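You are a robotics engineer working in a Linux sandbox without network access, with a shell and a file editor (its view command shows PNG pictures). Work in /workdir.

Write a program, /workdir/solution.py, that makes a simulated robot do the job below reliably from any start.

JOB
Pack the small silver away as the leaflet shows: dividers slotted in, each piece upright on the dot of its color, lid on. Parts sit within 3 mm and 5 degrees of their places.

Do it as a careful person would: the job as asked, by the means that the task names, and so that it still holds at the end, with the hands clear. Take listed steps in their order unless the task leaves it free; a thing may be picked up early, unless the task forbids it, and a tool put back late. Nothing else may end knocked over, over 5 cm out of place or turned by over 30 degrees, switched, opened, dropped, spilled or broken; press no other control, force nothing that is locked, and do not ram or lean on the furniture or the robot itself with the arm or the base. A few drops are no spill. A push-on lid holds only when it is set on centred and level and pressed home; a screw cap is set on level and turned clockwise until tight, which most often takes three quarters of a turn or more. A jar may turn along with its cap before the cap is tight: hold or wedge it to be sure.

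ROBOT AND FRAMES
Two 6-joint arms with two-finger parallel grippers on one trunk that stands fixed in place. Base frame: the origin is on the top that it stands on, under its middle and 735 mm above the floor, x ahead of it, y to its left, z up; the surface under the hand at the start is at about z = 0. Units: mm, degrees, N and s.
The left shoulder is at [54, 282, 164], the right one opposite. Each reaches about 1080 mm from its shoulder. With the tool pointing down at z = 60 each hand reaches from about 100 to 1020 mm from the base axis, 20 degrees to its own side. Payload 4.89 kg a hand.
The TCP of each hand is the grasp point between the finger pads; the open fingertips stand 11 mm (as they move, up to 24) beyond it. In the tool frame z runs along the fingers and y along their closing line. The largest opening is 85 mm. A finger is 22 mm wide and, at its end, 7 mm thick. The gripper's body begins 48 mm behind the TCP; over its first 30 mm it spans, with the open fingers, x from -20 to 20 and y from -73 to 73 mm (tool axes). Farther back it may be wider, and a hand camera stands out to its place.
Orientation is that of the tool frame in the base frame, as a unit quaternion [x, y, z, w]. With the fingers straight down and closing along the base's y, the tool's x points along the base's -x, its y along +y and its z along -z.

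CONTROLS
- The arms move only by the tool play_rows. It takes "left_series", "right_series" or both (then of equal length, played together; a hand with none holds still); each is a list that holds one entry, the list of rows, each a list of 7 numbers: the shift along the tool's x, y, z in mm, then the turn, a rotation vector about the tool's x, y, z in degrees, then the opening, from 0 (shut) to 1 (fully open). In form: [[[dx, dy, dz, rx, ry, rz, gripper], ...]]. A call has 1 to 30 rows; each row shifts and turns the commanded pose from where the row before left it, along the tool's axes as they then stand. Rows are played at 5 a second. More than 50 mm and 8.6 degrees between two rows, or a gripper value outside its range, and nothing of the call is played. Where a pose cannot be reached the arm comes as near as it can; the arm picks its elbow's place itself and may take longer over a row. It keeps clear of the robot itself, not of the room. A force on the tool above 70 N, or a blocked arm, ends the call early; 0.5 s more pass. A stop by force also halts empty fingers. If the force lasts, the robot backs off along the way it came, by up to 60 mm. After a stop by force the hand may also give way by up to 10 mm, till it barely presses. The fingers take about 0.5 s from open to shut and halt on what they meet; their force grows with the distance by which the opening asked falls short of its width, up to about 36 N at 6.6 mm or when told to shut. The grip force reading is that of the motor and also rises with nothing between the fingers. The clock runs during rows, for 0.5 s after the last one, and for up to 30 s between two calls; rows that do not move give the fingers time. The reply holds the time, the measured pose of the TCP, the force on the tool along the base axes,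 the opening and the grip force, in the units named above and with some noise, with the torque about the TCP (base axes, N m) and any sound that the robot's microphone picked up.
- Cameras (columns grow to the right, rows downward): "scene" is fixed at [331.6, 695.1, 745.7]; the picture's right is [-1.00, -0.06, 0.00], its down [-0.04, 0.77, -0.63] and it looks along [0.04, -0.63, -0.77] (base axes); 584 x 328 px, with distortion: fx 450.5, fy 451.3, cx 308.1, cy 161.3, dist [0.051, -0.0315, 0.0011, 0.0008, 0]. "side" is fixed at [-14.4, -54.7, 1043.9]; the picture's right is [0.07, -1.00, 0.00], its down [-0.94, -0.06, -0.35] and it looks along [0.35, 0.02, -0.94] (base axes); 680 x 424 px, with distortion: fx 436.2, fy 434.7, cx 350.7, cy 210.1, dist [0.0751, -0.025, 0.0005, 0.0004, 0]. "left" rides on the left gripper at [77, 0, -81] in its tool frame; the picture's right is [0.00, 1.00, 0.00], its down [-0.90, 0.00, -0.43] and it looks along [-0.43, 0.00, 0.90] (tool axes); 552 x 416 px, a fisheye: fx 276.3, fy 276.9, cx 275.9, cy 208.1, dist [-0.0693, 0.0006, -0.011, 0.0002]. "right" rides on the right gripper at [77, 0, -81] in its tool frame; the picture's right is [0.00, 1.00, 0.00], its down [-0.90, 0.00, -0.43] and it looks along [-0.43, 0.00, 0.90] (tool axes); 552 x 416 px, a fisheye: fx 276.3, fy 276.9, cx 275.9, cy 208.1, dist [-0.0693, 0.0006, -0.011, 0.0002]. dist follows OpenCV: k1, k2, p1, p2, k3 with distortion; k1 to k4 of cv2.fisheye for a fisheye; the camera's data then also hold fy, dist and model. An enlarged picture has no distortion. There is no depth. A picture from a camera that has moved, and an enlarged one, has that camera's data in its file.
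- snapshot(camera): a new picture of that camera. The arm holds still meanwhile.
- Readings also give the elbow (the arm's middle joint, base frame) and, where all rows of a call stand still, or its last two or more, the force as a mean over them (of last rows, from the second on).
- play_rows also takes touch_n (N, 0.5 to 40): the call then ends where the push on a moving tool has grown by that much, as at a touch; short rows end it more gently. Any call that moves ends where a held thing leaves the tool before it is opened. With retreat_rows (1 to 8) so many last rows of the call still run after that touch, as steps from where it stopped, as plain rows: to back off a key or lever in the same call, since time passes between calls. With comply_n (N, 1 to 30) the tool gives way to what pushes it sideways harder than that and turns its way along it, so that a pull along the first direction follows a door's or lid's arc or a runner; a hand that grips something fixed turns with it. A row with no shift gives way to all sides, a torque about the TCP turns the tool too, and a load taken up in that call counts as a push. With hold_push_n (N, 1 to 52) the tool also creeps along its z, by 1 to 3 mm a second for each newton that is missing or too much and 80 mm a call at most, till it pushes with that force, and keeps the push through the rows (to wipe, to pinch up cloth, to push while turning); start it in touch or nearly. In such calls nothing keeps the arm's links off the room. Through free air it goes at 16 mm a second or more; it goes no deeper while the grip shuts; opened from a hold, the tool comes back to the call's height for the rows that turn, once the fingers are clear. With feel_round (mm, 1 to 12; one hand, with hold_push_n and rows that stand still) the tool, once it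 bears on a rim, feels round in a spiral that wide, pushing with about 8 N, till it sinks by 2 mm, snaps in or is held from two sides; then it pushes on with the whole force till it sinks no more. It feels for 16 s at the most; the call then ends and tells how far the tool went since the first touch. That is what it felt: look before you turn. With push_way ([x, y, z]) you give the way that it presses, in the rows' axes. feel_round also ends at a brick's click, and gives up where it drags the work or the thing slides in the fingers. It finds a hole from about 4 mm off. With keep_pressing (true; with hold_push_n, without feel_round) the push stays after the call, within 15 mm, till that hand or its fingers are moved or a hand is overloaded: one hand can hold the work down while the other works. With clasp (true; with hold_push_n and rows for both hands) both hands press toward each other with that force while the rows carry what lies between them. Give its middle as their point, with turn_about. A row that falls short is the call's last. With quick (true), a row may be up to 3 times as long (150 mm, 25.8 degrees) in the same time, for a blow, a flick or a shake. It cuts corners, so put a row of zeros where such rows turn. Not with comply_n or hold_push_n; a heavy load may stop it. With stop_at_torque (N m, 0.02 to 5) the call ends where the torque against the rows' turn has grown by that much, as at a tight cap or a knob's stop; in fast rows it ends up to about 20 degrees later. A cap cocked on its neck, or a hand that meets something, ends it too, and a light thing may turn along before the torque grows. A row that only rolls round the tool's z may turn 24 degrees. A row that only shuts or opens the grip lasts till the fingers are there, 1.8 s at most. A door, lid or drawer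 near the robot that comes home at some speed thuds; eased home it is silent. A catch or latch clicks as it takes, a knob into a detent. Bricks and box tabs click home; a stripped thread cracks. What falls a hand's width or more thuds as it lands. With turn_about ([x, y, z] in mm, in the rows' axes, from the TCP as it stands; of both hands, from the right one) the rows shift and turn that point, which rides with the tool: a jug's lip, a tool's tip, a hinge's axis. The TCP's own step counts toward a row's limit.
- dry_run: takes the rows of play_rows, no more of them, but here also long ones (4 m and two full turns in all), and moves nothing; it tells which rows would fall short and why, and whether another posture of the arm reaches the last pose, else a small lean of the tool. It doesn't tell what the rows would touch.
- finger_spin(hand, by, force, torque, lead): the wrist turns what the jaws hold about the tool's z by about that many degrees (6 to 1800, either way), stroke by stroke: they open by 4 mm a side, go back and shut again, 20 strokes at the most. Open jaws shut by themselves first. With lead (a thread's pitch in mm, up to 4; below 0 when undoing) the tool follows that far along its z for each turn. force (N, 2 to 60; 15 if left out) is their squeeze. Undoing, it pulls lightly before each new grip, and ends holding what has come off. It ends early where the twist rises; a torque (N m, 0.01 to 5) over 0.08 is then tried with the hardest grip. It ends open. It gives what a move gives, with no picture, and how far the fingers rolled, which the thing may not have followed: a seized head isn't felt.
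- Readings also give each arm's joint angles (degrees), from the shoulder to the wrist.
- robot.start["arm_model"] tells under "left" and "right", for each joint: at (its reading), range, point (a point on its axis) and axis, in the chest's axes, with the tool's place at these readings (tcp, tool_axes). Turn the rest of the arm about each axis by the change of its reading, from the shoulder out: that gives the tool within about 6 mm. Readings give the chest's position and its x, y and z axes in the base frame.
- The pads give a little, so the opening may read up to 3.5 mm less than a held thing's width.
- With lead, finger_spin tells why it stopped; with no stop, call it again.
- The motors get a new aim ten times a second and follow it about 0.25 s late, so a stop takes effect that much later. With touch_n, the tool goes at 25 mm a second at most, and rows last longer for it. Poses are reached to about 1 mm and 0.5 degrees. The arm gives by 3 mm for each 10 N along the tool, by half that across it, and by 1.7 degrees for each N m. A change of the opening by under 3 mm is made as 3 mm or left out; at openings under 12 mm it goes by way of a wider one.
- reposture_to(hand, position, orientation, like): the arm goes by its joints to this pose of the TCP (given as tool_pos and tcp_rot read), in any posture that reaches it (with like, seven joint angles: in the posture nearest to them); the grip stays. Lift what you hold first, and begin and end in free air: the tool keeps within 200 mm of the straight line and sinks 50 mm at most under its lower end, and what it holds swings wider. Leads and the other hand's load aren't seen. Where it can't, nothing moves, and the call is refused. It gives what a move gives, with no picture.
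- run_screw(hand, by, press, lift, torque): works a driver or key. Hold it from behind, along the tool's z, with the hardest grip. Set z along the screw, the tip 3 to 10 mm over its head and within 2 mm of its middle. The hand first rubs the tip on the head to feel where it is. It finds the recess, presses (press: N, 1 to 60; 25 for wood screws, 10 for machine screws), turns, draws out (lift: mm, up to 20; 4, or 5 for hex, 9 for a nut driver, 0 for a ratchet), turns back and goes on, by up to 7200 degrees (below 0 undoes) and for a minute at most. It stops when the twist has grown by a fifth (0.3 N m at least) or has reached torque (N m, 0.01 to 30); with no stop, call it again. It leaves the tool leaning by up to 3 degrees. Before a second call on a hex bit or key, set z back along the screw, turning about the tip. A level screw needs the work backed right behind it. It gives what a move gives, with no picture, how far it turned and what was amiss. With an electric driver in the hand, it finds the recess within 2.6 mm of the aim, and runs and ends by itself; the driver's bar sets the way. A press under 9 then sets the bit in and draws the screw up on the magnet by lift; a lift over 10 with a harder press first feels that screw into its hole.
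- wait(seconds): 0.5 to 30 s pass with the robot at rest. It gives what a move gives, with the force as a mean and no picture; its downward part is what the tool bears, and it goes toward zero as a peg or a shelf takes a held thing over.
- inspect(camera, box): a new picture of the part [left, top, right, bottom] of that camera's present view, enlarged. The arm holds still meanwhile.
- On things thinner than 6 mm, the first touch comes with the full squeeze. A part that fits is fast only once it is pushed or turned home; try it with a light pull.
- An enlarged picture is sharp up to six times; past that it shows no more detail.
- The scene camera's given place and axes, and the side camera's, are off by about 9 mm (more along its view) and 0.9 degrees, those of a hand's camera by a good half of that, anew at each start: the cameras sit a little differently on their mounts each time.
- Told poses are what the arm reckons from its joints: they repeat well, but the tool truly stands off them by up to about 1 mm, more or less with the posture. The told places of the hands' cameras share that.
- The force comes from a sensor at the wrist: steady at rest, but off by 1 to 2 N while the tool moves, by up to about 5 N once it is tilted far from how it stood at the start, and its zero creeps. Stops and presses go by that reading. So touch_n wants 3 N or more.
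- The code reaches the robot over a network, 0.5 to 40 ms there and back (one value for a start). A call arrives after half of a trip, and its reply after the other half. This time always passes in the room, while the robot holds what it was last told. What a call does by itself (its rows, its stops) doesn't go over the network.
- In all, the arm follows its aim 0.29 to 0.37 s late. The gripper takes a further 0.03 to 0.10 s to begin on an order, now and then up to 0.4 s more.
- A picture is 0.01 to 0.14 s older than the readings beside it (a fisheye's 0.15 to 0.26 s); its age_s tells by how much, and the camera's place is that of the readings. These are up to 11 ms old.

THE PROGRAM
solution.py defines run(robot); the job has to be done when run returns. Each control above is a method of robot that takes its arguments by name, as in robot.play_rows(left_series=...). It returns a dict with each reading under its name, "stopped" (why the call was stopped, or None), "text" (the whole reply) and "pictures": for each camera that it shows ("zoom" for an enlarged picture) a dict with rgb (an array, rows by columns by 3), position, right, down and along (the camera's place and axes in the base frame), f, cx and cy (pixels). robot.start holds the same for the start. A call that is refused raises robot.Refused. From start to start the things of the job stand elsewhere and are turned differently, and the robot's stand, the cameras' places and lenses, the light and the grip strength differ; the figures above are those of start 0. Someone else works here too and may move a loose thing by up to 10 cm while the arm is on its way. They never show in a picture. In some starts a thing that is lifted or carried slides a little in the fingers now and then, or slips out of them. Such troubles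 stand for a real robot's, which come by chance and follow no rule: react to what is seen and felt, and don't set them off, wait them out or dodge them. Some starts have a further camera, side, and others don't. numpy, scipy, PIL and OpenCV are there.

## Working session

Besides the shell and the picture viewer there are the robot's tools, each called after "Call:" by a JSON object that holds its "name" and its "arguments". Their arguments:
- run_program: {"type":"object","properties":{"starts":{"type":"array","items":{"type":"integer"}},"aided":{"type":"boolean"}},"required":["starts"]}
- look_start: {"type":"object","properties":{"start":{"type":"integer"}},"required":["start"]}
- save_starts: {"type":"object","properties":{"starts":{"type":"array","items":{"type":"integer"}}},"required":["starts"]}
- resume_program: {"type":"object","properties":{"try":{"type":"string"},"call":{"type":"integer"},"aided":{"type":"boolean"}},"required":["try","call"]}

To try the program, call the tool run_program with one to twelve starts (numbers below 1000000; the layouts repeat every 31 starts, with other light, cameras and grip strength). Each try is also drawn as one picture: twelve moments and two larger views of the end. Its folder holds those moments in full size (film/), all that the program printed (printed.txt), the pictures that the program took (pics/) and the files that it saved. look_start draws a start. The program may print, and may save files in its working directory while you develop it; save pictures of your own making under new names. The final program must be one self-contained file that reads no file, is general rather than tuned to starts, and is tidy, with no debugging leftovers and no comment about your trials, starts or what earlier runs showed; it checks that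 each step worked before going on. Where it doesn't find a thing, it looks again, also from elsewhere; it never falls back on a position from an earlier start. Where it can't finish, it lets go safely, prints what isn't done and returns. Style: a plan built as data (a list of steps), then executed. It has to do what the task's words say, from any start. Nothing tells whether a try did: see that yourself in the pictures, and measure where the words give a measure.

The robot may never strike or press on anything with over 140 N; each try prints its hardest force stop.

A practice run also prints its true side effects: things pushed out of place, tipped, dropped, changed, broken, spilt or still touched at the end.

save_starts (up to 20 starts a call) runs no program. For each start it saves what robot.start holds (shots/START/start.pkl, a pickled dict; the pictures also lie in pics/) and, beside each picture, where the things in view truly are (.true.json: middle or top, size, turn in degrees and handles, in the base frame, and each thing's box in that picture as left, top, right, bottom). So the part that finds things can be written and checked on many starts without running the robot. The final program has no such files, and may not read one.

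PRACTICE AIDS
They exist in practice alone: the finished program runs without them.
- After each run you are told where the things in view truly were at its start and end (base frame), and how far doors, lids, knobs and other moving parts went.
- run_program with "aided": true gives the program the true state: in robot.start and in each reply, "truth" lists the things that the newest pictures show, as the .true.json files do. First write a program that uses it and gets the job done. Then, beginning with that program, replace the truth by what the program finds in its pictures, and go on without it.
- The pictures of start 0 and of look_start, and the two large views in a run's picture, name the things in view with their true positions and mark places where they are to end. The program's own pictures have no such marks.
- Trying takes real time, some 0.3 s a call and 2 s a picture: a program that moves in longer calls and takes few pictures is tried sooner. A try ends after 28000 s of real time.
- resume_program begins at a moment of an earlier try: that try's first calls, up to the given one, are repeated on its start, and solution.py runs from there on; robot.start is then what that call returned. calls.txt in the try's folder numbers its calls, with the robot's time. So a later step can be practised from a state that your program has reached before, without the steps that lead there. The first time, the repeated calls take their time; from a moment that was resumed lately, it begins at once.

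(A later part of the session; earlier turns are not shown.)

```bash
cd /workdir && sed -n 870,935p runs/030_start201/calls.txt | tr '\n' ';'; echo; ls runs/030_start201/pics | sed -n '1,3p;$p'; ls runs/030_start201/pics/*.png | wc -l; ls runs/030_start201/pics/*.png | awk -F/ '{print $NF}' | tr '\n' ' ' | cut -c1-6000; cat mont.py; cat lib.py; cat src/30_cam.py
```

```text
870 1265.5 s play_rows;871 1266.5 s wait;872 1267.3 s play_rows;873 1268.3 s wait;874 1269.2 s play_rows;875 1270.2 s wait;876 1270.2 s inspect;877 1272.2 s play_rows;878 1275.7 s play_rows;879 1276.7 s wait;880 1278.8 s play_rows;881 1279.8 s wait;882 1279.8 s inspect;883 1281.5 s play_rows;884 1282.5 s wait;885 1282.5 s inspect;886 1283.7 s dry_run;887 1287.8 s play_rows;888 1288.8 s wait;889 1289.7 s play_rows;890 1290.7 s wait;891 1291.5 s play_rows;892 1292.5 s wait;893 1293.4 s play_rows;894 1294.4 s wait;895 1296.3 s play_rows;896 1297.5 s play_rows;897 1300.8 s play_rows;898 1302.0 s wait;899 1303.0 s play_rows;900 1304.0 s wait;901 1304.0 s inspect;902 1306.5 s play_rows;903 1307.5 s wait;904 1307.5 s inspect;905 1309.9 s play_rows;906 1310.9 s wait;907 1310.9 s inspect;908 1312.8 s play_rows;909 1313.8 s wait;910 1313.8 s inspect;911 1316.3 s play_rows;912 1317.3 s wait;913 1317.3 s snapshot;914 1317.3 s inspect;915 1317.4 s dry_run;916 1322.1 s play_rows;917 1323.1 s wait;918 1323.9 s play_rows;919 1324.9 s wait;920 1325.8 s play_rows;921 1326.8 s wait;922 1327.6 s play_rows;923 1328.6 s wait;924 1328.6 s inspect;925 1330.6 s play_rows;926 1334.1 s play_rows;927 1335.1 s wait;928 1337.2 s play_rows;929 1338.4 s wait;930 1339.8 s play_rows;931 1340.9 s wait;932 1340.9 s inspect;933 1343.6 s play_rows;934 1344.6 s wait;935 1344.6 s inspect;
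000_left.json
000_left.png
000_right.json
999_zoom.png
781
000_left.png 000_right.png 000_scene.png 000_side.png 008_left.png 011_zoom.png 015_zoom.png 019_zoom.png 024_zoom.png 028_zoom.png 031_zoom.png 035_zoom.png 038_zoom.png 042_zoom.png 045_left.png 049_left.png 052_left.png 056_left.png 059_left.png 063_left.png 066_left.png 076_zoom.png 080_zoom.png 083_zoom.png 087_zoom.png 091_zoom.png 094_zoom.png 097_zoom.png 1002_zoom.png 1009_right.png 1012_right.png 1015_right.png 1018_zoom.png 101_zoom.png 1021_zoom.png 1024_zoom.png 1027_zoom.png 1030_zoom.png 1033_zoom.png 1041_zoom.png 1044_zoom.png 1047_zoom.png 1050_left.png 1053_left.png 1056_left.png 1059_zoom.png 1062_zoom.png 1065_zoom.png 1068_zoom.png 106_zoom.png 1071_left.png 1074_left.png 1077_left.png 1080_left.png 1083_left.png 1086_left.png 1089_left.png 1097_right.png 109_right.png 1100_right.png 1103_right.png 1106_right.png 1109_right.png 1112_right.png 1115_right.png 1118_zoom.png 1121_zoom.png 1124_zoom.png 1127_zoom.png 1130_zoom.png 1133_zoom.png 1136_right.png 1139_right.png 113_right.png 1142_right.png 1145_right.png 1148_right.png 1152_right.png 1155_right.png 1161_left.png 1164_left.png 1167_left.png 116_right.png 1170_left.png 1173_left.png 1176_left.png 1179_left.png 1182_zoom.png 1185_zoom.png 1188_zoom.png 1191_zoom.png 1194_zoom.png 1197_zoom.png 119_right.png 1200_zoom.png 1203_zoom.png 1206_zoom.png 1210_left.png 1213_left.png 1216_left.png 1219_left.png 1222_left.png 1225_left.png 1228_left.png 1231_left.png 1234_left.png 1237_left.png 123_right.png 1244_right.png 1247_right.png 1250_right.png 1253_right.png 1256_right.png 1259_right.png 1262_right.png 1265_zoom.png 1268_zoom.png 126_right.png 1272_zoom.png 1275_zoom.png 1278_zoom.png 1281_zoom.png 1284_right.png 1287_right.png 1290_right.png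 1293_right.png 1296_right.png 1299_right.png 1303_right.png 1309_left.png 130_right.png 1312_left.png 1315_left.png 1318_left.png 1321_left.png 1324_left.png 1327_left.png 1330_zoom.png 1333_zoom.png 1337_zoom.png 1340_zoom.png 1343_zoom.png 1346_zoom.png 1349_zoom.png 134_zoom.png 1352_zoom.png 1355_zoom.png 1358_left.png 1361_left.png 1364_left.png 1367_zoom.png 1370_zoom.png 1373_zoom.png 1376_zoom.png 1379_left.png 137_zoom.png 1382_left.png 1385_left.png 1388_left.png 1391_left.png 1394_left.png 1398_left.png 1405_right.png 1409_right.png 1412_right.png 1415_right.png 1418_right.png 141_zoom.png 1421_right.png 1424_right.png 1427_zoom.png 1430_zoom.png 1433_zoom.png 1436_zoom.png 1439_zoom.png 1442_zoom.png 1445_right.png 1448_right.png 144_zoom.png 1451_right.png 1454_right.png 1457_right.png 1460_right.png 1463_right.png 1469_left.png 1472_left.png 1475_left.png 1478_left.png 147_zoom.png 1481_left.png 1485_left.png 1488_left.png 1491_zoom.png 1494_zoom.png 1497_zoom.png 1500_zoom.png 1503_zoom.png 1506_zoom.png 1509_zoom.png 1512_zoom.png 1515_zoom.png 1518_left.png 151_zoom.png 1521_left.png 1524_left.png 1527_zoom.png 1530_zoom.png 1533_zoom.png 1536_zoom.png 1539_left.png 1542_left.png 1545_left.png 1548_left.png 154_zoom.png 1551_left.png 1554_left.png 1557_left.png 1565_right.png 1568_right.png 1571_right.png 1574_right.png 1577_right.png 157_zoom.png 1580_right.png 1583_right.png 1586_zoom.png 1589_zoom.png 1592_zoom.png 1595_zoom.png 1598_zoom.png 1601_zoom.png 1604_right.png 1607_right.png 1610_right.png 1613_right.png 1616_right.png 1619_right.png 161_zoom.png 1622_right.png 1628_left.png 1631_left.png 1634_left.png 1637_left.png 1641_left.png 1644_left.png 1647_left.png 1650_zoom.png 1653_zoom.png 1656_zoom.png 1659_zoom.png 165_zoom.png 1662_zoom.png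 1665_zoom.png 1668_zoom.png 1671_zoom.png 1674_zoom.png 1677_left.png 1680_left.png 1683_left.png 1686_left.png 1689_left.png 1692_left.png 1695_left.png 1698_left.png 169_zoom.png 1701_left.png 1704_left.png 1711_right.png 1714_right.png 1717_right.png 1720_right.png 1723_right.png 1726_right.png 1730_right.png 1733_zoom.png 1736_zoom.png 1739_zoom.png 173_zoom.png 1742_zoom.png 1745_zoom.png 1748_zoom.png 1751_right.png 1754_right.png 1757_right.png 1760_right.png 1763_right.png 1766_right.png 1769_right.png 176_zoom.png 1775_left.png 1778_left.png 1781_left.png 1784_left.png 1787_left.png 1790_left.png 1793_left.png 1796_zoom.png 1799_zoom.png 179_zoom.png 1802_zoom.png 1805_zoom.png 1808_zoom.png 1811_zoom.png 1814_zoom.png 1817_zoom.png 1820_zoom.png 1823_left.png 1826_left.png 182_zoom.png 1830_left.png 1833_zoom.png 1836_zoom.png 1839_zoom.png 1842_zoom.png 1845_left.png 1848_left.png 1851_left.png 1854_left.png 1857_left.png 1860_left.png 1863_left.png 186_zoom.png 1870_right.png 1873_right.png 1876_right.png 1879_right.png 1882_right.png 1885_right.png 1888_right.png 1891_zoom.png 1894_zoom.png 1897_zoom.png 189_zoom.png 1900_zoom.png 1903_zoom.png 1906_zoom.png 1909_right.png 1912_right.png 1915_right.png 1918_right.png 1921_right.png 1924_right.png 1928_right.png 192_zoom.png 1934_left.png 1937_left.png 1941_left.png 1944_left.png 1947_left.png 1950_left.png 1953_left.png 1956_zoom.png 1959_zoom.png 195_right.png 1962_zoom.png 1965_zoom.png 1968_zoom.png 196_zoom.png 1971_zoom.png 1974_zoom.png 1977_zoom.png 1980_zoom.png 1983_left.png 1986_left.png 1989_left.png 1992_zoom.png 1995_zoom.png 1998_zoom.png 2001_zoom.png 2004_left.png 2007_left.png 2010_left.png 2013_left.png 2016_left.png 2019_left.png 2022_left.png 2030_right.png 2033_right.png 2036_right.png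 2039_right.png 2042_right.png 2045_right.png 2048_right.png 2051_zoom.png 2054_zoom.png 2057_zoom.png 2060_zoom.png 2063_zoom.png 2066_zoom.png 2069_right.png 2072_right.png 2075_right.png 2078_right.png 207_zoom.png 2081_right.png 2084_right.png 2087_right.png 2093_left.png 2096_left.png 2099_left.png 2102_left.png 2105_left.png 2108_left.png 2111_left.png 2114_zoom.png 2117_zoom.png 2120_zoom.png 2123_zoom.png 2126_zoom.png 2129_zoom.png 2132_zoom.png 2135_zoom.png 2138_zoom.png 2141_left.png 2145_left.png 2148_left.png 214_zoom.png 2151_zoom.png 2154_zoom.png 2157_zoom.png 215_zoom.png 2160_zoom.png 2163_left.png 2166_left.png 2169_left.png
import pickle,numpy as np,cv2,json,glob
ims=[]
for s in range(31):
    d=pickle.load(open(f'shots/{s}/start.pkl','rb'))
    p=d['pictures']
    im=p['side']['rgb']
    im=cv2.resize(im,(584,364)).copy()
    cv2.putText(im,str(s),(5,25),0,0.9,(255,255,0),2)
    ims.append(im)
    th={}
    for f in glob.glob(f'shots/{s}/pics/*.true.json'):
        for t in json.load(open(f))['things']:
            th[(t['name'],tuple(t['centre']))]=t
    print('==',s,p['side']['position'],len(th))
    for k in sorted(th):
        t=th[k]
        if t['name']=='short divider': continue
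        print('  ',t['name'][:7],[int(x) for x in t['centre']],[int(x) for x in t['size']] if s<3 else '',int(t['yaw']),t['tilt'] or '',end=';')
    print()
while len(ims)%12: ims.append(ims[0]*0)
for k in range(0,len(ims),12):
    m=np.vstack([np.hstack(ims[k+i*3:k+i*3+3]) for i in range(4)])
    cv2.imwrite(f'tmp/m{k//12}.png',m[...,::-1])
import glob
exec(''.join(open(f).read() for f in sorted(glob.glob('/workdir/src/*.py'))+['/workdir/dev_common.py']))
def draw(v,pose,edges,im=None,col=(255,255,0),s=1):
    if im is None: im=cv2.resize((255*np.clip(v.rgb/255,0,1)**0.75).astype(np.uint8),None,fx=s,fy=s,interpolation=cv2.INTER_CUBIC)
    for p in v.pixels(apply(pose,edges.points)):
        cv2.circle(im,tuple(int(x) for x in ((p+.5)*s-.5)*16),16,col,-1,cv2.LINE_AA,4)
    return im
def save(name,ims,cols=3,size=None):
    if size: ims=[cv2.resize(i,(size,int(i.shape[0]*size/i.shape[1])),interpolation=cv2.INTER_AREA) for i in ims]
    h=max(i.shape[0] for i in ims);w=max(i.shape[1] for i in ims)
    o=np.zeros((h*((len(ims)+cols-1)//cols),w*cols,3),np.uint8)
    for k,i in enumerate(ims): o[k//cols*h:k//cols*h+i.shape[0],k%cols*w:k%cols*w+i.shape[1]]=np.clip(i,0,255)
    cv2.imwrite('/workdir/tmp/'+name,o[...,::-1])
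NAME={'cordial cup':'cup','pepper pot':'pepper pot','salt cellar':'salt cellar','storage box lid':'lid','long divider':'long divider','short divider':'short divider'}
def wb(v,d):
    v=unpack(v); v.rgb*=np.float32(np.array([200,190,165])/d['floor']*d['floor'].mean()/185); return v

def loadfit(run,n):
    D=pickle.load(open(f'runs/{run}/fit{n}.pkl','rb'))
    D['views']=[unpack(pickle.load(open(f'runs/{run}/view{v}.pkl','rb'))) for v in D['views']]
    D['solids']=[globals()[a](**b) for a,b in D['solids']]
    return D

exec('def restore'+open('/workdir/dev.py').read().split('def restore')[1].split('def instrument')[0])
class FakeArm(Arm):
    def __init__(s,hand): s.hand=hand; s.q=READY.copy()
    joints=property(lambda s:s.q)
def offline(path):
    c=Packer.__new__(Packer); c.arms={h:FakeArm(h) for h in HANDS}; c.ruled_out=[]; c.held=None
    restore(c,pickle.load(open(path,'rb'))); return c
# ---------------------------------------------------------------- cameras

NOMINAL_MOUNT = pose_of((77, 0, -81), rot_y(-25.5) @ rot_z(90))


@dataclass
class Lens:
    focal: np.ndarray
    centre: np.ndarray
    fisheye: np.ndarray = None

    @staticmethod
    def of(picture):
        return Lens(np.array([picture["f"], picture.get("fy", picture["f"])]),
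                    np.array([picture["cx"], picture["cy"]]),
                    picture["dist"] if picture.get("model") == "fisheye" else None)

    def bent(self, angle):
        return angle * np.polyval([*self.fisheye[::-1], 1], angle ** 2)

    def pixels(self, local):
        """Pixels of points given in the camera's axes; what it can't see lands far outside."""
        if self.fisheye is None:
            flat = local[..., :2] / np.maximum(local[..., 2:], 1e-3)
        else:
            off = np.hypot(local[..., :1], local[..., 1:2]) + 1e-9
            angle = np.arctan2(off, local[..., 2:])
            flat = local[..., :2] / off * np.where(angle < 1.08, self.bent(angle), 9)
        return np.clip(self.centre + self.focal * flat, -9000, 9000)

    def rays(self, pixels):
        flat = (np.asarray(pixels, float) - self.centre) / self.focal
        if self.fisheye is None:
            return unit(np.concatenate([flat, np.ones_like(flat[..., :1])], -1))
        off = np.linalg.norm(flat, axis=-1, keepdims=True) + 1e-9
        angles = np.linspace(0, 1.25, 500)
        angle = np.interp(off, self.bent(angles), angles)
        return np.concatenate([flat / off * np.sin(angle), np.cos(angle)], -1)


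def sample(image, pixels):
    """The image's values at an array of pixels with at least two axes before the last."""
    grid = np.asarray(pixels, np.float32)
    flat = grid.reshape(len(grid), -1, 2)
    values = cv2.remap(image, flat[..., 0], flat[..., 1], cv2.INTER_LINEAR, borderMode=cv2.BORDER_CONSTANT)
    return values.reshape(grid.shape[:-1] + image.shape[2:])


class View:
    """A picture from a hand's camera with the camera's pose. `in_the_way` holds the robot's parts as balls."""

    def __init__(self, picture, hand, tool, correction, balance, in_the_way):
        self.hand, self.lens = hand, Lens.of(picture)
        self.rgb = (picture["rgb"] * balance).astype(np.float32)
        axes = Rotation.from_matrix(np.array([picture["right"], picture["down"], picture["along"]]).T).as_matrix()
        self.tool = pose_of(tool[:3, 3], axes @ NOMINAL_MOUNT[:3, :3].T)
        self.correct(correction)
        self.open_view = self.free_pixels(in_the_way)

    def correct(self, correction):
        self.correction = correction
        self.pose = nudged(self.tool @ NOMINAL_MOUNT, correction)
        self.eye, self.to_camera = self.pose[:3, 3], inverse(self.pose)

    def free_pixels(self, balls):
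        """1 where neither the robot itself nor the lens's rim is in the way."""
        height, width = self.rgb.shape[:2]
        columns, rows = np.meshgrid(np.arange(1.5, width, 4), np.arange(1.5, height, 4))
        rays = self.lens.rays(np.dstack([columns, rows]))
        centres = apply(self.to_camera, balls[:, :3])
        ranges = np.linalg.norm(centres, axis=1)
        far = ranges > balls[:, 3] + 25
        limit = np.sqrt(1 - ((balls[far, 3] + 2.5) / ranges[far]) ** 2)
        free = (rays @ unit(centres[far]).T < limit).all(-1) & (rays[..., 2] > 0.49)
        free = cv2.resize(free.astype(np.float32), (width, height), interpolation=cv2.INTER_LINEAR)
        free[[0, -1]] = free[:, [0, -1]] = 0
        return free

    def pixels(self, points):
        return self.lens.pixels(apply(self.to_camera, points))

    def scale(self, point):
        """Pixels for each mm at this point."""
        return self.lens.focal[0] / np.linalg.norm(point - self.eye)

    def sees(self, points):
        return sample(self.open_view, self.pixels(points)[None])[0] > 0.99

    def colours(self, points):
        return sample(self.rgb, self.pixels(points)[None])[0]


@dataclass
class Chart:
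    """A level grid of places on which pictures are laid out as seen from straight above."""
    low: tuple
    high: tuple
    step: float

    def places(self, z):
        x, y = np.meshgrid(*[np.arange(a, b, self.step) for a, b in zip(self.low, self.high)])
        return np.dstack([x, y, np.full_like(x, z, dtype=float)])

    def place(self, column, row, z):
        return np.array([self.low[0] + column * self.step, self.low[1] + row * self.step, z])

    def lay_out(self, view, z, image=None):
        pixels = view.pixels(self.places(z))
        return sample(view.rgb if image is None else image, pixels), sample(view.open_view, pixels) > 0.99


# ---------------------------------------------------------------- fitting outlines to pictures

@dataclass
class Edges:
    """Points on a thing's edges, a direction along each edge, and a direction across it.

    The picture's colour, weighed by `tint`, falls in the direction `out`; without a tint any change counts."""
    points: np.ndarray
    along: np.ndarray
    out: np.ndarray
    tint: np.ndarray

    @staticmethod
    def of(points, along, out, tint=(0, 0, 0)):
        return Edges(*[np.broadcast_to(np.asarray(v, float), np.shape(points)) for v in (points, along, out, tint)])

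    @staticmethod
    def join(parts):
        return Edges(*[np.concatenate(column) for column in zip(*[vars(part).values() for part in parts])])

    def only(self, keep):
        return Edges(*[column[keep] for column in vars(self).values()])


BRIGHT = np.ones(3) / 3


def circle_edges(centre, radius, tint, count=36):
    angles = np.arange(count) * 2 * np.pi / count
    out = np.c_[np.cos(angles), np.sin(angles), np.zeros(count)]
    return Edges.of(np.add(centre, radius * out), np.cross(UP, out), out, tint)


def line_edges(a, b, out, tint=(0, 0, 0), spacing=4.0):
    count = max(2, int(np.linalg.norm(np.subtract(b, a)) / spacing))
    return Edges.of(np.linspace(a, b, 2 * count + 1)[1::2], unit(np.subtract(b, a)), out, tint)


@dataclass
class Sighting:
    """Where a view shows edge points of a thing: a pixel and a normal for each."""
    view: View
    edges: Edges
    pixels: np.ndarray
    normals: np.ndarray
    scale: np.ndarray
    sought: int

    def misses(self, pose):
        """How far the points lie off the edges that were seen, in mm, with the thing at this pose."""
        return ((self.view.pixels(apply(pose, self.edges.points)) - self.pixels) * self.normals).sum(1) / self.scale


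def seek_edges(view, pose, edges, reach, least=0.07):
    """Looks up to `reach` mm to either side of each edge point for the edge in the picture."""
    points = apply(pose, edges.points)
    pixels = view.pixels(points)
    if len(points) == 0:
        return Sighting(view, edges, pixels, pixels, np.zeros(0), 0)
    along = unit(view.pixels(points + edges.along @ pose[:3, :3].T) - pixels)
    normals = along[:, ::-1] * (1, -1)
    normals *= np.sign(((view.pixels(points + edges.out @ pose[:3, :3].T) - pixels) * normals).sum(1))[:, None]
    scale = view.lens.focal[0] / np.linalg.norm(points - view.eye, axis=1)
    span = int(np.ceil(reach * np.median(scale))) + 4
    steps = np.arange(-span, span + 1.0)
    across = pixels[:, None] + steps[:, None] * normals[:, None]
    shown = (sample(view.open_view, across[:, [span - 3, span, span + 3]]) > 0.99).all(1)
    width = np.clip(0.5 * np.median(scale), 1, 3)
    strip = np.mean([sample(view.rgb, across + k * width * along[:, None]) for k in (-1, -0.5, 0, 0.5, 1)], 0)
    fall = -3 * ndimage.gaussian_filter1d(strip, 1.1, axis=1, order=1, mode="nearest")
    tinted = np.abs(edges.tint).sum(1, keepdims=True) > 0
    score = np.where(tinted, np.einsum("nsc,nc->ns", fall, edges.tint), np.linalg.norm(fall, axis=2) / 1.7)
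    score = score / (strip.mean((1, 2))[:, None] + 15) * (sample(view.open_view, across) > 0.99)
    best = 1 + (score * (1 - 0.5 * (steps / span) ** 2))[:, 1:-1].argmax(1)
    before, peak, after = (score[np.arange(len(best)), best + k] for k in (-1, 0, 1))
    offset = steps[best] + np.clip((after - before) / (2 * (2 * peak - before - after) + 1e-9), -0.5, 0.5)
    keep = shown & (peak > least) & (peak >= np.maximum(before, after)) & (np.abs(offset) < span - 2)
    found = pixels + offset[:, None] * normals
    return Sighting(view, edges.only(keep), found[keep], normals[keep], scale[keep], int(shown.sum()))


def fit_pose(views, pose, edges_for, slack, reaches, axes=None):
    """Moves the pose till the thing's edges meet those in the views; also gives the share of edges that do.

    `slack` tells how freely the pose may go along and about the axes (its own if left out), 0 for not at all."""
    slack = np.asarray(slack, float)
    free = slack > 0
    step = np.zeros(6)
    frame = pose if axes is None else pose_of(pose[:3, 3], axes)
    offset = inverse(frame) @ pose
    for reach in reaches:
        now = nudged(frame, step) @ offset
        sightings = [seek_edges(view, now, edges_for(view, now), reach) for view in views]

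        def misses(values):
            step[free] = values
            trial = nudged(frame, step) @ offset
            return np.concatenate([s.misses(trial) for s in sightings] + [0.3 * values / slack[free]])

        step[free] = least_squares(misses, step[free].copy(), loss="cauchy", f_scale=max(0.15, reach / 5),
                                   x_scale=slack[free], max_nfev=25).x
    now = nudged(frame, step) @ offset
    met = sum((np.abs(s.misses(now)) < np.maximum(0.45, 0.9 / s.scale)).sum() for s in sightings)
    return now, met / max(20, sum(s.sought for s in sightings))
```

```bash
cd /workdir && python3 - <<'E'
import cv2,numpy as np,glob,json,os
fs=[f for f in sorted(glob.glob('runs/030_start201/pics/*.png'),key=lambda f:int(os.path.basename(f).split('_')[0])) if 905<=int(os.path.basename(f).split('_')[0])<=1000]
print([os.path.basename(f) for f in fs])
ims=[]
for f in fs:
    im=cv2.imread(f); im=cv2.resize(im,(320,240)); cv2.putText(im,os.path.basename(f)[:-4],(3,16),0,0.55,(0,255,255),2); ims.append(im)
while len(ims)%6: ims.append(ims[0]*0)
cv2.imwrite('tmp/a.png',np.vstack([np.hstack(ims[i:i+6]) for i in range(0,len(ims),6)]))
E
cat src/40_rig.py; cat dev.py
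```

```text
['909_zoom.png', '912_zoom.png', '915_zoom.png', '918_zoom.png', '921_left.png', '922_zoom.png', '933_zoom.png', '939_zoom.png', '942_zoom.png', '958_zoom.png', '961_zoom.png', '964_zoom.png', '967_zoom.png', '970_left.png', '971_zoom.png', '981_zoom.png', '990_zoom.png', '993_zoom.png', '996_zoom.png', '999_zoom.png']
# ---------------------------------------------------------------- driving the robot

POSTURE = (1, 1)
READY = np.array([0.0, -12.0, 104.0, 92.0, 90.0, 0.0])


def line(a, b, stride=30.0, swing=6.0):
    """Poses on the straight way from a (left out) to b."""
    distance, angle = apart(a, b)
    count = int(max(1, np.ceil(distance / stride), np.ceil(angle / swing)))
    return [between(a, b, (k + 1) / count) for k in range(count)]


def joint_steps(hand, corners, stride, swing):
    """Joint angles along straight legs between the corners, the first one included."""
    steps = [corners[:1]]
    for a, b in zip(corners, corners[1:]):
        probe = tool_poses(hand, np.linspace(a, b, 9))
        distance, angle = np.max([apart(p, q) for p, q in zip(probe, probe[1:])], 0) * 8
        count = int(np.ceil(max(distance / stride, angle / swing, np.abs(b - a).max() / swing, 1)))
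        steps.append(np.linspace(a, b, count + 1)[1:])
    return np.concatenate(steps)


class Arm:
    """One arm: its readings, the pose it was last sent to, and its camera."""

    def __init__(self, robot, hand):
        self.robot, self.hand, self.reading = robot, hand, robot.start
        self.lens = Lens.of(robot.start["pictures"][hand])
        self.frame = np.array(robot.start["pictures"][hand]["rgb"].shape[1::-1])
        self.correction, self.balance, self.other = np.zeros(6), np.ones(3), None
        self.aim, self.jaw, self.settled, self.dropped = self.pose, 1.0, True, False
        self.outlook = View(robot.start["pictures"][hand], hand, self.pose, self.correction, self.balance,
                            placed(self.pose, hand_balls(FULL_OPENING))).open_view

    def note(self, reply):
        self.reading = self.other.reading = reply

    def read(self, name):
        return np.array(self.reading[f"{self.hand}_{name}"], float)

    @property
    def pose(self):
        return pose_of(self.read("tool_pos"), Rotation.from_quat(self.read("tcp_rot")).as_matrix())

    @property
    def joints(self):
        return np.delete(self.read("joint angles"), 2)

    @property
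    def opening(self):
        return float(self.read("opening"))

    @property
    def mount(self):
        return nudged(NOMINAL_MOUNT, self.correction)

    def series(self, poses):
        steps = [inverse(a) @ b for a, b in zip([self.aim, *poses], poses)]
        return {f"{self.hand}_series": [[[*s[:3, 3].tolist(), *turn_of(s[:3, :3]).tolist(), self.jaw] for s in steps]]}

    def can_follow(self, poses):
        """Asks the robot whether it would get through these poses."""
        poses = poses[::-1][::int(np.ceil(len(poses) / 30))][::-1]
        try:
            return "fall short" not in self.robot.dry_run(**self.series(poses))["text"]
        except self.robot.Refused:
            return False

    def play(self, poses, **options):
        """Goes through the poses. Gives True if a touch that was asked for ended the move."""
        self.settled = False
        for first in range(0, len(poses), 30):
            part = poses[first:first + 30]
            self.note(self.robot.play_rows(**self.series(part), **options))
            why = self.reading["stopped"]
            self.aim = self.pose if why or "hold_push_n" in options else part[-1]
            if why and "as was asked" in why:
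                return True
            if why:
                self.dropped = self.other.dropped = "left the" in why or "slipped" in why
                raise Trouble(f"the {self.hand} arm was {why}")
        return False

    def slide(self, pose, stride=30.0, **options):
        return self.play(line(self.aim, pose, stride), **options)

    def settle(self):
        """Lets the arm come to rest in free air and takes its pose from the readings."""
        if not self.settled:
            self.note(self.robot.wait(seconds=0.5))
            self.aim, self.settled = self.pose, True

    def go_exactly(self, pose):
        for attempt in range(3):
            self.settle()
            distance, angle = apart(self.aim, pose)
            if distance < 0.3 and angle < 0.15:
                return
            if distance > 6 and attempt > 0:
                raise Trouble(f"the {self.hand} arm does not get to its pose")
            self.slide(pose)
        self.settle()

    def set_jaw(self, opening):
        """The opening for the moves to come."""
        self.jaw = float(np.clip(opening / FULL_OPENING, 0, 1))

    def grip(self, opening):
        self.set_jaw(opening)
        self.play([self.aim] * 2)
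        return self.opening

    def view_of(self, picture, depth=np.inf):
        """The picture as a view, in which the robot's parts within this depth count as being in the way."""
        links = [beads(a[0], b[0], radius + 6) for arm in (self, self.other)
                 for a, b, radius in arm_rods(arm.hand, arm.joints)]
        parts = np.concatenate([placed(self.pose, hand_balls(self.opening)), TRUNK_BALLS, *links])
        near = np.linalg.norm(parts[:, :3] - (self.pose @ self.mount)[:3, 3], axis=1) - parts[:, 3] < depth
        return View(picture, self.hand, self.pose, self.correction, self.balance, parts[near])

    def snapshot(self):
        self.settle()
        return self.view_of(self.robot.snapshot(camera=self.hand)["pictures"][self.hand])

    def close_up(self, points):
        """An enlarged picture that takes in these points as far as the camera sees them."""
        self.settle()
        local = apply(inverse(self.pose @ self.mount), points)
        offsets = np.clip(self.lens.pixels(local), 0, self.frame) - self.lens.centre
        low, high = offsets.min(0) - 2, offsets.max(0) + 2
        shrink = min(1, 0.92 * self.lens.focal[0] / np.linalg.norm(np.maximum(np.abs(low), np.abs(high))))
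        low, high = (np.clip(self.lens.centre + shrink * corner, 0, self.frame) for corner in (low, high))
        if (high - low).min() < 12:
            return self.snapshot()
        picture = self.robot.inspect(camera=self.hand, box=[int(v) for v in (*low, *high)])["pictures"]["zoom"]
        return self.view_of(picture, np.linalg.norm(local, axis=1).max())


def ball_points(centre, radius):
    """Points all round a ball."""
    ways = np.array([way for way in itertools.product((-1, 0, 1), repeat=3) if any(way)])
    return np.add(centre, radius * unit(ways))


def room_gap(hand, joints, balls, solids):
    """The least gap between the solids and the arm with these balls at its tool, for rows of joint angles."""
    links = rod_balls(arm_rods(hand, joints)[4:], 5)
    return np.minimum(gap_to(solids, balls_at(tool_poses(hand, joints), balls), balls[:, 3]),
                      gap_to(solids, *links) - 5)


def find_way(hand, start, goal, other_joints, balls, load, solids, seed=0):
    """Corners of a way through free air, in joint angles: straight, or by way of one or two higher poses."""
    def gaps(joints):
        return np.c_[own_gap(hand, joints, other_joints, load), room_gap(hand, joints, np.r_[balls, load], solids)]

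    needed = np.minimum(gaps(np.array([start, goal])).min(0) - 1, (0, 4))

    def is_free(a, b):
        return bool((gaps(joint_steps(hand, np.array([a, b]), 14, 5)) >= needed).all())

    if seed == 0 and is_free(start, goal):
        return np.array([start, goal])
    if min(start[0], goal[0]) < READY[0] - 100 and max(start[0], goal[0]) > READY[0]:
        legs = [find_way(hand, a, b, other_joints, balls, load, solids, seed)
                for a, b in ((start, READY), (READY, goal))]
        return None if any(leg is None for leg in legs) else np.r_[legs[0], legs[1][1:]]
    random = np.random.default_rng(seed)
    shares = random.uniform(-0.1, 1.1, (400, 1)) + random.normal(0, 0.15, (400, 6))
    poses = tool_poses(hand, start + np.clip(shares, -0.1, 1.1) * (goal - start))
    spread = np.linspace(0.15, 1, 400)[:, None]
    poses[:, :3, 3] += spread * (random.normal(0, 110, (400, 3)) * (1, 1, 0.5) + (40, 0, 130))
    stops = solve_joints(hand, poses, POSTURE)
    stops = stops[~np.isnan(stops).any(1) & (np.abs(stops[:, 4] - 90) < 75)]
    stops = np.r_[stops[(gaps(stops) >= needed).all(1)][:80], [READY]]
    from_start, to_goal = [], []
    for stop in stops:
        early, late = is_free(start, stop), is_free(stop, goal)
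        if early and late:
            return np.array([start, stop, goal])
        for a, b in [(stop, b) for b in to_goal[-4:] if early] + [(a, stop) for a in from_start[-4:] if late]:
            if is_free(a, b):
                return np.array([start, a, b, goal])
        from_start += [stop] * early
        to_goal += [stop] * late
    return None




# ======== development instrumentation
import sys, os
LOG=open('log.txt','w')
def log(*a): print(*a,file=LOG,flush=True)
class Spy:
    def __init__(s,r): s.r=r; s.start=r.start; s.Refused=r.Refused; s.truth=[]; s.n=0; s.last=None
    def __getattr__(s,name):
        f=getattr(s.r,name)
        def g(**k):
            s.n+=1
            try: o=f(**k)
            except s.Refused as e:
                log('REFUSED',s.n,name,e); raise
            if o.get('pictures') and 'truth' in o: s.truth=o['truth']
            if o.get('stopped') and 'as was asked' not in o['stopped']: print('STOP',s.n,o['stopped']); log('STOP',s.n,o['text'])
            elif 'hold_push_n' in k or o.get('stopped'):
                h='left' if 'left_series' in k else 'right'
                log('   call',s.n,{a:b for a,b in k.items() if 'series' not in a},'pos',o[h+'_tool_pos'],'F',o[h+'_wrist_force'],'T',o[h+'_torque'],'touch' if o.get('stopped') else '',[l for l in o['text'].split('\n') if 'sound' in l or 'heard' in l])
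            elif name=='dry_run' and 'fall short' in o['text']: log('   dry',s.n,o['text'][:300])
            s.last=o
            return o
        return g
def true_of(spy,kind,pos):
    c=[t for t in spy.truth if NAME.get(t['name'])==kind]
    return min(c,key=lambda t:np.linalg.norm(np.array(t['centre'])-pos)) if c else None
def state_of(c):
    return dict(arms={h:dict(correction=a.correction,balance=a.balance,jaw=a.jaw,outlook=a.outlook.astype(np.float16),lens=vars(a.lens),frame=a.frame) for h,a in c.arms.items()},boxes=c.boxes,dots=c.dot_kinds,things=[(t.kind,t.pose,t.home) for t in c.things],leaflet=[vars(s) for s in c.leaflet],mat=c.mat and vars(c.mat),holders=[(t.kind,t.pose) for t in c.holders],hand=c.hand,last_seen=c.last_seen,random=c.random)
def restore(c,d):
    for h,a in c.arms.items():
        e=d['arms'][h]; a.correction,a.balance,a.jaw,a.outlook,a.lens,a.frame=e['correction'],e['balance'],e['jaw'],e['outlook'].astype(np.float32),Lens(**e['lens']),e['frame']
    c.boxes,c.dot_kinds,c.hand,c.last_seen,c.random=d['boxes'],d['dots'],d['hand'],d['last_seen'],d['random']
    c.things=[Thing(*t) for t in d['things']]; c.leaflet=[Block(**s) for s in d['leaflet']]; c.mat=Block(**d['mat']); c.holders=[Thing(*s) if isinstance(s,tuple) else Thing(DIVIDERS[int(s['size'][0]<200)],s['pose']@pose_of((0,0,11))) for s in d['holders']]
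def instrument(spy):
    g=globals(); fm=g['fit_model']; cnt=[0]; t0=time.time(); seen={}
    depth=[0]
    def note(model,views,pose,p,sh,who,solids=(),axes=None,slack=None):
        kind=[k for k,m in MODELS.items() if m is model][0]
        t=true_of(spy,kind,p[:3,3])
        err=f'err={np.round(p[:3,3]-t["centre"]+(12*p[:3,2] if kind=="lid" else 0),1)} tt={t.get("tilt")}' if t else ''
        cnt[0]+=1
        log(f'  fit{cnt[0]} c{spy.n} {who} {kind} sh={sh:.2f} at={np.round(p[:3,3],1)} mv={apart(p,pose)[0]:.1f}/{apart(p,pose)[1]:.1f} t={angle_between(p[:3,2],UP):.1f} y={yaw_of(p):.1f} {err}')
        for v in views:
            if not hasattr(v,'num'):
                v.num=len(seen); seen[v.num]=1; pickle.dump(pack(v),open(f'view{v.num}.pkl','wb'))
        pickle.dump(dict(views=[v.num for v in views],kind=kind,pose=pose,out=p,truth=t,solids=[(type(s).__name__,vars(s)) for s in solids],axes=axes,slack=slack,who=who,share=sh),open(f'fit{cnt[0]}.pkl','wb'))
    def fit(model,views,pose,slack,reaches,solids=(),axes=None,tinted=True):
        p,sh=fm(model,views,pose,slack,reaches,solids,axes,tinted)
        if not depth[0]: note(model,views,pose,p,sh,sys._getframe(1).f_code.co_name,solids,axes,slack)
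        return p,sh
    g['fit_model']=fit
    fs,fh=g['fit_slab'],g['fit_held']
    def slab(model,views,pose,solids):
        depth[0]+=1; p,sh=fs(model,views,pose,solids); depth[0]-=1; note(model,views,pose,p,sh,'slab',solids); return p,sh
    def held(model,view,pose,pads):
        depth[0]+=1; p,sh=fh(model,view,pose,pads); depth[0]-=1; note(model,[view],pose,p,sh,'held',axes=pads); return p,sh
    g['fit_slab'],g['fit_held']=slab,held
    def wrap(cls,name,fmt):
        f=getattr(cls,name)
        def w(self,*a,**k):
            t=time.time(); r=f(self,*a,**k); m=fmt(self,a,r)
            if m: log(f' {name} c{spy.n} {time.time()-t:.1f}s',m)
            return r
        setattr(cls,name,w)
    wrap(Handler,'next_move',lambda s,a,r:f'{a[0].kind} {a[0].centre} tilt {a[0].tilt:.0f} -> '+(f'{r.fetch.hand} cost {r.cost:.1f}/{r.fetch.cost:.1f} slant {angle_between(r.grasp.tool[:3,2],-UP):.0f} legs {len(r.fetch.shifts)} goals {len(r.goals)} {r.goals[0][:3,3]}' if r else 'None'))
    for nm in ('lower','slot_in'): wrap(Handler,nm,lambda s,a,r:f'short {s.short_of(a[0].pose):.1f} goal {a[0].pose[:3,3]} {yaw_of(a[0].pose):.2f}')
    wrap(Handler,'press_home',lambda s,a,r:f'short {s.short_of(a[0]):.1f}')
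    wrap(Handler,'feel_ends',lambda s,a,r:f'{np.array(r)}')
    wrap(Handler,'pull_free',lambda s,a,r:f'free {s.free_force} now {s.arm.read("wrist_force")}')
    wrap(Handler,'plan_passing',lambda s,a,r:f'tilt {a[0].tilt:.0f} pinches {len(a[1])} '+(f'{r.fetch.hand} pinch {r.pinch.contact[0]:.0f} w {r.pinch.width:.1f} cost {r.fetch.cost:.1f}/{r.cost:.1f} take {r.grasp.contact[0]:.0f} at {r.pose[:3,3]}' if r else 'NO PLAN'))
    wrap(Handler,'plan_shove',lambda s,a,r:f'tilt {a[0].tilt:.0f} at {a[0].centre} '+(f'{r[0]} {r[2][:3,3]} -> {r[3][:3,3]} yaw {yaw_of(r[2]):.0f}' if r else 'NO SHOVE'))
    wrap(Handler,'stand_up',lambda s,a,r:'done')
    wrap(Cell,'find_box',lambda s,a,r:f'{s.box[:3,3]} {yaw_of(s.box):.2f}')
    hs=Divider.has_slid
    def slid(m,view,pose,mark):
        r=hs(m,view,pose,mark); cnt[0]+=1; view.num=len(seen); seen[view.num]=1; pickle.dump(pack(view),open(f'view{view.num}.pkl','wb'))
        kind=[k for k,x in MODELS.items() if x is m][0]; t=true_of(spy,kind,pose[:3,3])
        pickle.dump(dict(views=[view.num],kind=kind,pose=pose,out=pose,truth=t,solids=[],who='slid'),open(f'fit{cnt[0]}.pkl','wb'))
        log(f'  fit{cnt[0]} c{spy.n} has_slid {r}',f'err={np.round(pose[:3,3]-t["centre"],1)} ttilt={t.get("tilt")}' if t else ''); return r
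    Divider.has_slid=slid
    wrap(Handler,'pick',lambda s,a,r:f'opening {s.arm.opening} F {s.arm.read("wrist_force")}')
    wrap(Handler,'shows',lambda s,a,r:not r and f'NOT SHOWN {a[1].kind} {a[1].centre}')
    wrap(Handler,'put_back',lambda s,a,r:'done')
    wrap(Cell,'fit_box',lambda s,a,r:f'{r[0][:3,3]-s.box[:3,3]} {yaw_of(r[0])-yaw_of(s.box):.2f} sh={r[1]:.2f}')
    wrap(Cell,'candidates',lambda s,a,r:f'{a[0]} '+' '.join(f'{t.centre}{t.tilt:.0f}{"!" if u else "?"}' for t,u in r[:8]))
    ts=Cell.take_stock; ks=[0]
    def take(self,views):
        ks[0]+=1; pickle.dump(dict(views=[pack(v) for v in views],state=state_of(self)),open(f'stock{ks[0]}.pkl','wb')); log(f' stock{ks[0]} c{spy.n}',len(views),self.missing()); ts(self,views)
    Cell.take_stock=take
    rec=Handler.recover
    def recover(self):
        rec(self); pickle.dump(state_of(self),open(f'state{spy.n}.pkl','wb')); log(f' state{spy.n}')
    Handler.recover=recover
    co=Packer.carry_out
    def carry(self,step):
        log('==',step.name,f'c{spy.n} {time.time()-t0:.0f}s'); return co(self,step)
    Packer.carry_out=carry
    pr=print
    def both(*a,**k):
        e=sys.exc_info()[1]
        if isinstance(e,(ValueError,cv2.error)): import traceback; pr(traceback.format_exc(),file=LOG,flush=True); pr('CRASH-GUARD')
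        if 'file' not in k: pr('!!',*a,file=LOG,flush=True)
        pr(*a,**k)
    g['print']=both
final_run=run
def run(robot):
    spy=Spy(robot); instrument(spy)
    if 'RESUME' in globals():
        d=pickle.loads(__import__('base64').b64decode(RESUME[0])); init=Packer.__init__; mp=make_plan
        spy.start=dict(robot.start,pictures={h:robot.snapshot(camera=h)['pictures'][h] for h in HANDS}); spy.n=RESUME[2]+2
        def start(self,r): init(self,r); restore(self,d)
        Packer.__init__=start; globals()['make_plan']=lambda: mp()[RESUME[1]:RESUME[3]]
    final_run(spy)
```

View /workdir/tmp/a.png

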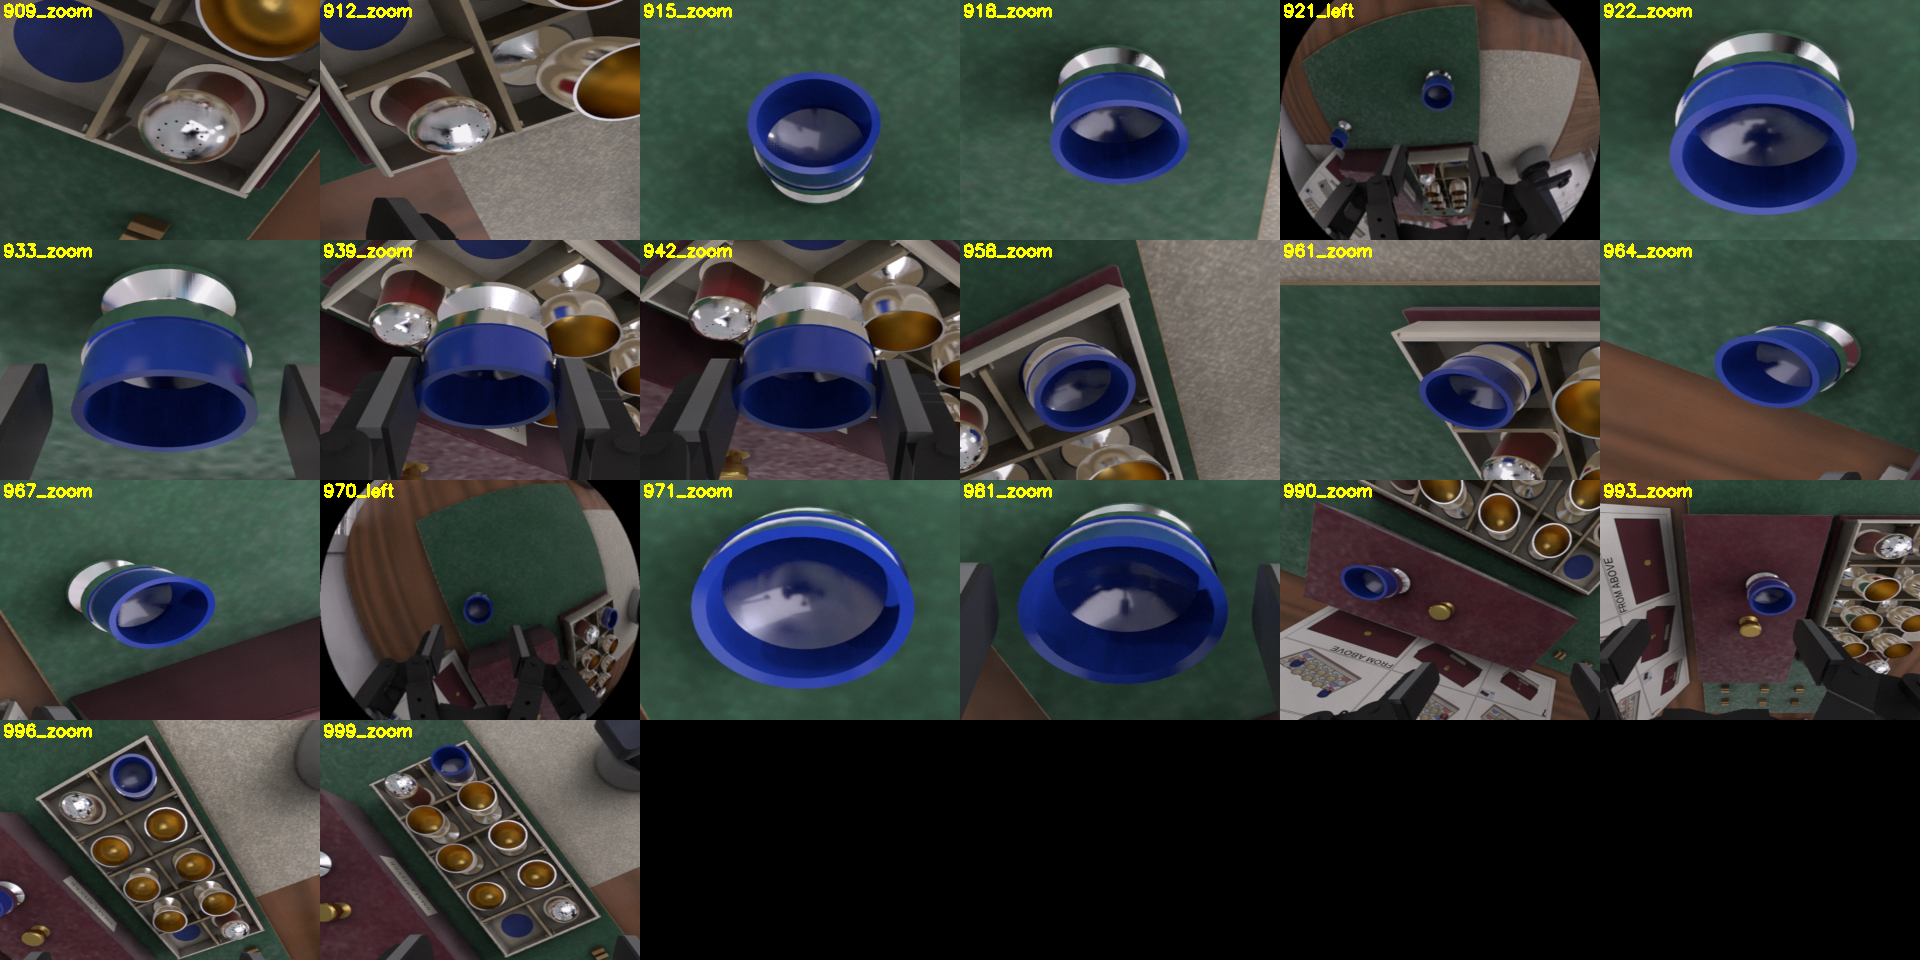

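```bash
cd /workdir && cat drop2.py; cat drop.py; grep -h "left the tool\|slipped" runs/*/printed.txt | grep -o "^pack [a-z ]*\|in row [0-9]*" | paste - - | sort | uniq -c | sort -k2 | head -70; cat src/00_head.py src/50_box.py | head -60
```

```text
# ======== injected drops (development only)
DROP_KINDS=PIECES+('lid',); LAST_STEP=17; DROP_P=0.6
_leave=Handler.leave; _dropped=set(); _rng=[]; _step=[None]
def leave(self):
    t=self.held; arm=self.arm
    if not _rng: _rng.append(np.random.default_rng(int(abs(self.robot.start['left_tool_pos'][0])*10+time.time())%100000))
    r=_rng[0]
    if t is not None and t.kind in DROP_KINDS and self.exit and _step[0] not in _dropped and sys._getframe(1).f_code.co_name=='pick' and not t.is_fallen_divider:
        _dropped.add(_step[0])
        if r.random()<DROP_P or t.kind=='lid':
            h=r.uniform(35,80); goal=shifted(arm.aim,h*UP); arm.play(line(arm.aim,goal,7))
            goal=nudged(goal,(r.normal(0,3),r.normal(0,2),0,r.normal(0,2),r.normal(0,7)*(1 if t.model.radius<100 else 0.4),r.normal(0,2)))
            arm.play(line(arm.aim,goal,7)); arm.grip(self.grasp.width+r.uniform(5,12)); arm.dropped=True
            raise Trouble(f'INJECTED drop from {h:.0f}')
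    _leave(self)
Handler.leave=leave
_co=Packer.carry_out
def _carry(self,step): _step[0]=step.name; return _co(self,step)
Packer.carry_out=_carry
_mp=make_plan
def make_plan(): return _mp()[:LAST_STEP]+_mp()[-1:]


# ======== injected drops (development only)
DROP_KINDS=DIVIDERS; LAST_STEP=6; DROP_P=1.0
_leave=Handler.leave; _dropped=set(); _rng=[]; _step=[None]
def leave(self):
    t=self.held; arm=self.arm
    if not _rng: _rng.append(np.random.default_rng(int(abs(self.robot.start['left_tool_pos'][0])*10+time.time())%100000))
    r=_rng[0]
    if t is not None and t.kind in DROP_KINDS and self.exit and _step[0] not in _dropped and sys._getframe(1).f_code.co_name=='pick' and not t.is_fallen_divider:
        _dropped.add(_step[0])
        if r.random()<DROP_P:
            h=r.uniform(35,80); goal=shifted(arm.aim,h*UP); arm.play(line(arm.aim,goal,7))
            goal=nudged(goal,(r.normal(0,3),r.normal(0,2),0,r.normal(0,2),r.normal(0,7)*(1 if t.model.radius<100 else 0.4),r.normal(0,2)))
            arm.play(line(arm.aim,goal,7)); arm.grip(self.grasp.width+r.uniform(5,12)); arm.dropped=True
            raise Trouble(f'INJECTED drop from {h:.0f}')
    _leave(self)
Handler.leave=leave
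_co=Packer.carry_out
def _carry(self,step): _step[0]=step.name; return _co(self,step)
Packer.carry_out=_carry
_mp=make_plan
def make_plan(): return _mp()[:LAST_STEP]+_mp()[-1:]
      1 in row 1	in row 10
      1 in row 1	pack short divider 
      1 in row 10	in row 5
      1 in row 13	in row 8
      1 in row 13	pack cup 
      1 in row 2	in row 2
      1 in row 2	pack short divider 
      1 in row 6	in row 10
      1 in row 6	in row 8
      1 in row 6	pack cup 
      1 in row 6	pack long divider 
      1 in row 6	pack salt cellar 
      2 in row 6	pack short divider 
      1 in row 8	in row 12
      1 in row 8	pack long divider 
      1 in row 8	pack salt cellar 
      1 in row 9	in row 14
      1 in row 9	in row 7
      1 in row 9	pack long divider 
      1 in row 9	pack short divider 
      1 pack long divider 	in row 12
      1 pack long divider 	in row 14
      1 pack salt cellar 	in row 8
      2 pack short divider 	in row 10
      1 pack short divider 	in row 4
      1 pack short divider 	in row 7
      1 pack short divider 	in row 8
"""Packs the box of small silver: dividers, cups, pepper pots, salt cellars, lid.

Lengths are in mm and angles in degrees. A pose is a 4 x 4 matrix in the base frame.
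"""
import contextlib
import functools
import itertools
from dataclasses import dataclass, replace

import cv2
import numpy as np
from scipy import ndimage
from scipy.optimize import least_squares
from scipy.spatial.distance import cdist
from scipy.spatial.transform import Rotation

HANDS = ("left", "right")
UP = np.array([0.0, 0.0, 1.0])


class Trouble(Exception):
    """A step did not work out; it may be tried again."""


class NoWay(Trouble):
    """The arm can't get to a pose, and has not moved."""


# ---------------------------------------------------------------- the box
# Its frame lies in the middle of its floor, with y along its length.

MAT_Z, FLOOR_Z, RIM_HEIGHT, BOX_INSIDE, DOT_RADIUS = 8.0, 20.0, 25.4, (116.0, 290.0), 20.0
FLOOR_COLOUR = np.array([200, 190, 165])
DOTS = np.array([(60.0 * i, 58.0 * j, 0.0) for j in range(-2, 3) for i in (-0.5, 0.5)])
DOT_EDGES = Edges.join([circle_edges(dot, DOT_RADIUS, -BRIGHT) for dot in DOTS])
TABLE = Chart((-110, -640), (640, 560), 2.0)


def rectangle_edges(half_x, half_y, z, tint=(0, 0, 0), spacing=4.0):
    sides = [((s * half_x, 5 - half_y, z), (s * half_x, half_y - 5, z), (s, 0, 0)) for s in (-1, 1)]
    sides += [((5 - half_x, s * half_y, z), (half_x - 5, s * half_y, z), (0, s, 0)) for s in (-1, 1)]
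    return Edges.join([line_edges(*side, tint, spacing) for side in sides])


RIM_EDGES = rectangle_edges(BOX_INSIDE[0] / 2, BOX_INSIDE[1] / 2, RIM_HEIGHT, -BRIGHT)
BOX_EDGES = Edges.join([DOT_EDGES, RIM_EDGES])


def stencil(chart, yaw, reach):
    """The x and y of a square patch of the chart in the frame of a thing turned by yaw."""
    ticks = np.arange(-int(reach / chart.step), int(reach / chart.step) + 1) * chart.step
    return np.moveaxis(np.dstack(np.meshgrid(ticks, ticks)) @ rot_z(yaw)[:2, :2], 2, 0)


def correlate(image, kernel):
    return cv2.filter2D(image.astype(np.float32), -1, kernel.astype(np.float32), borderType=cv2.BORDER_CONSTANT)


def floor_pattern(x, y):
    """Which of these places belong to the empty box's floor, and which are pale."""
```

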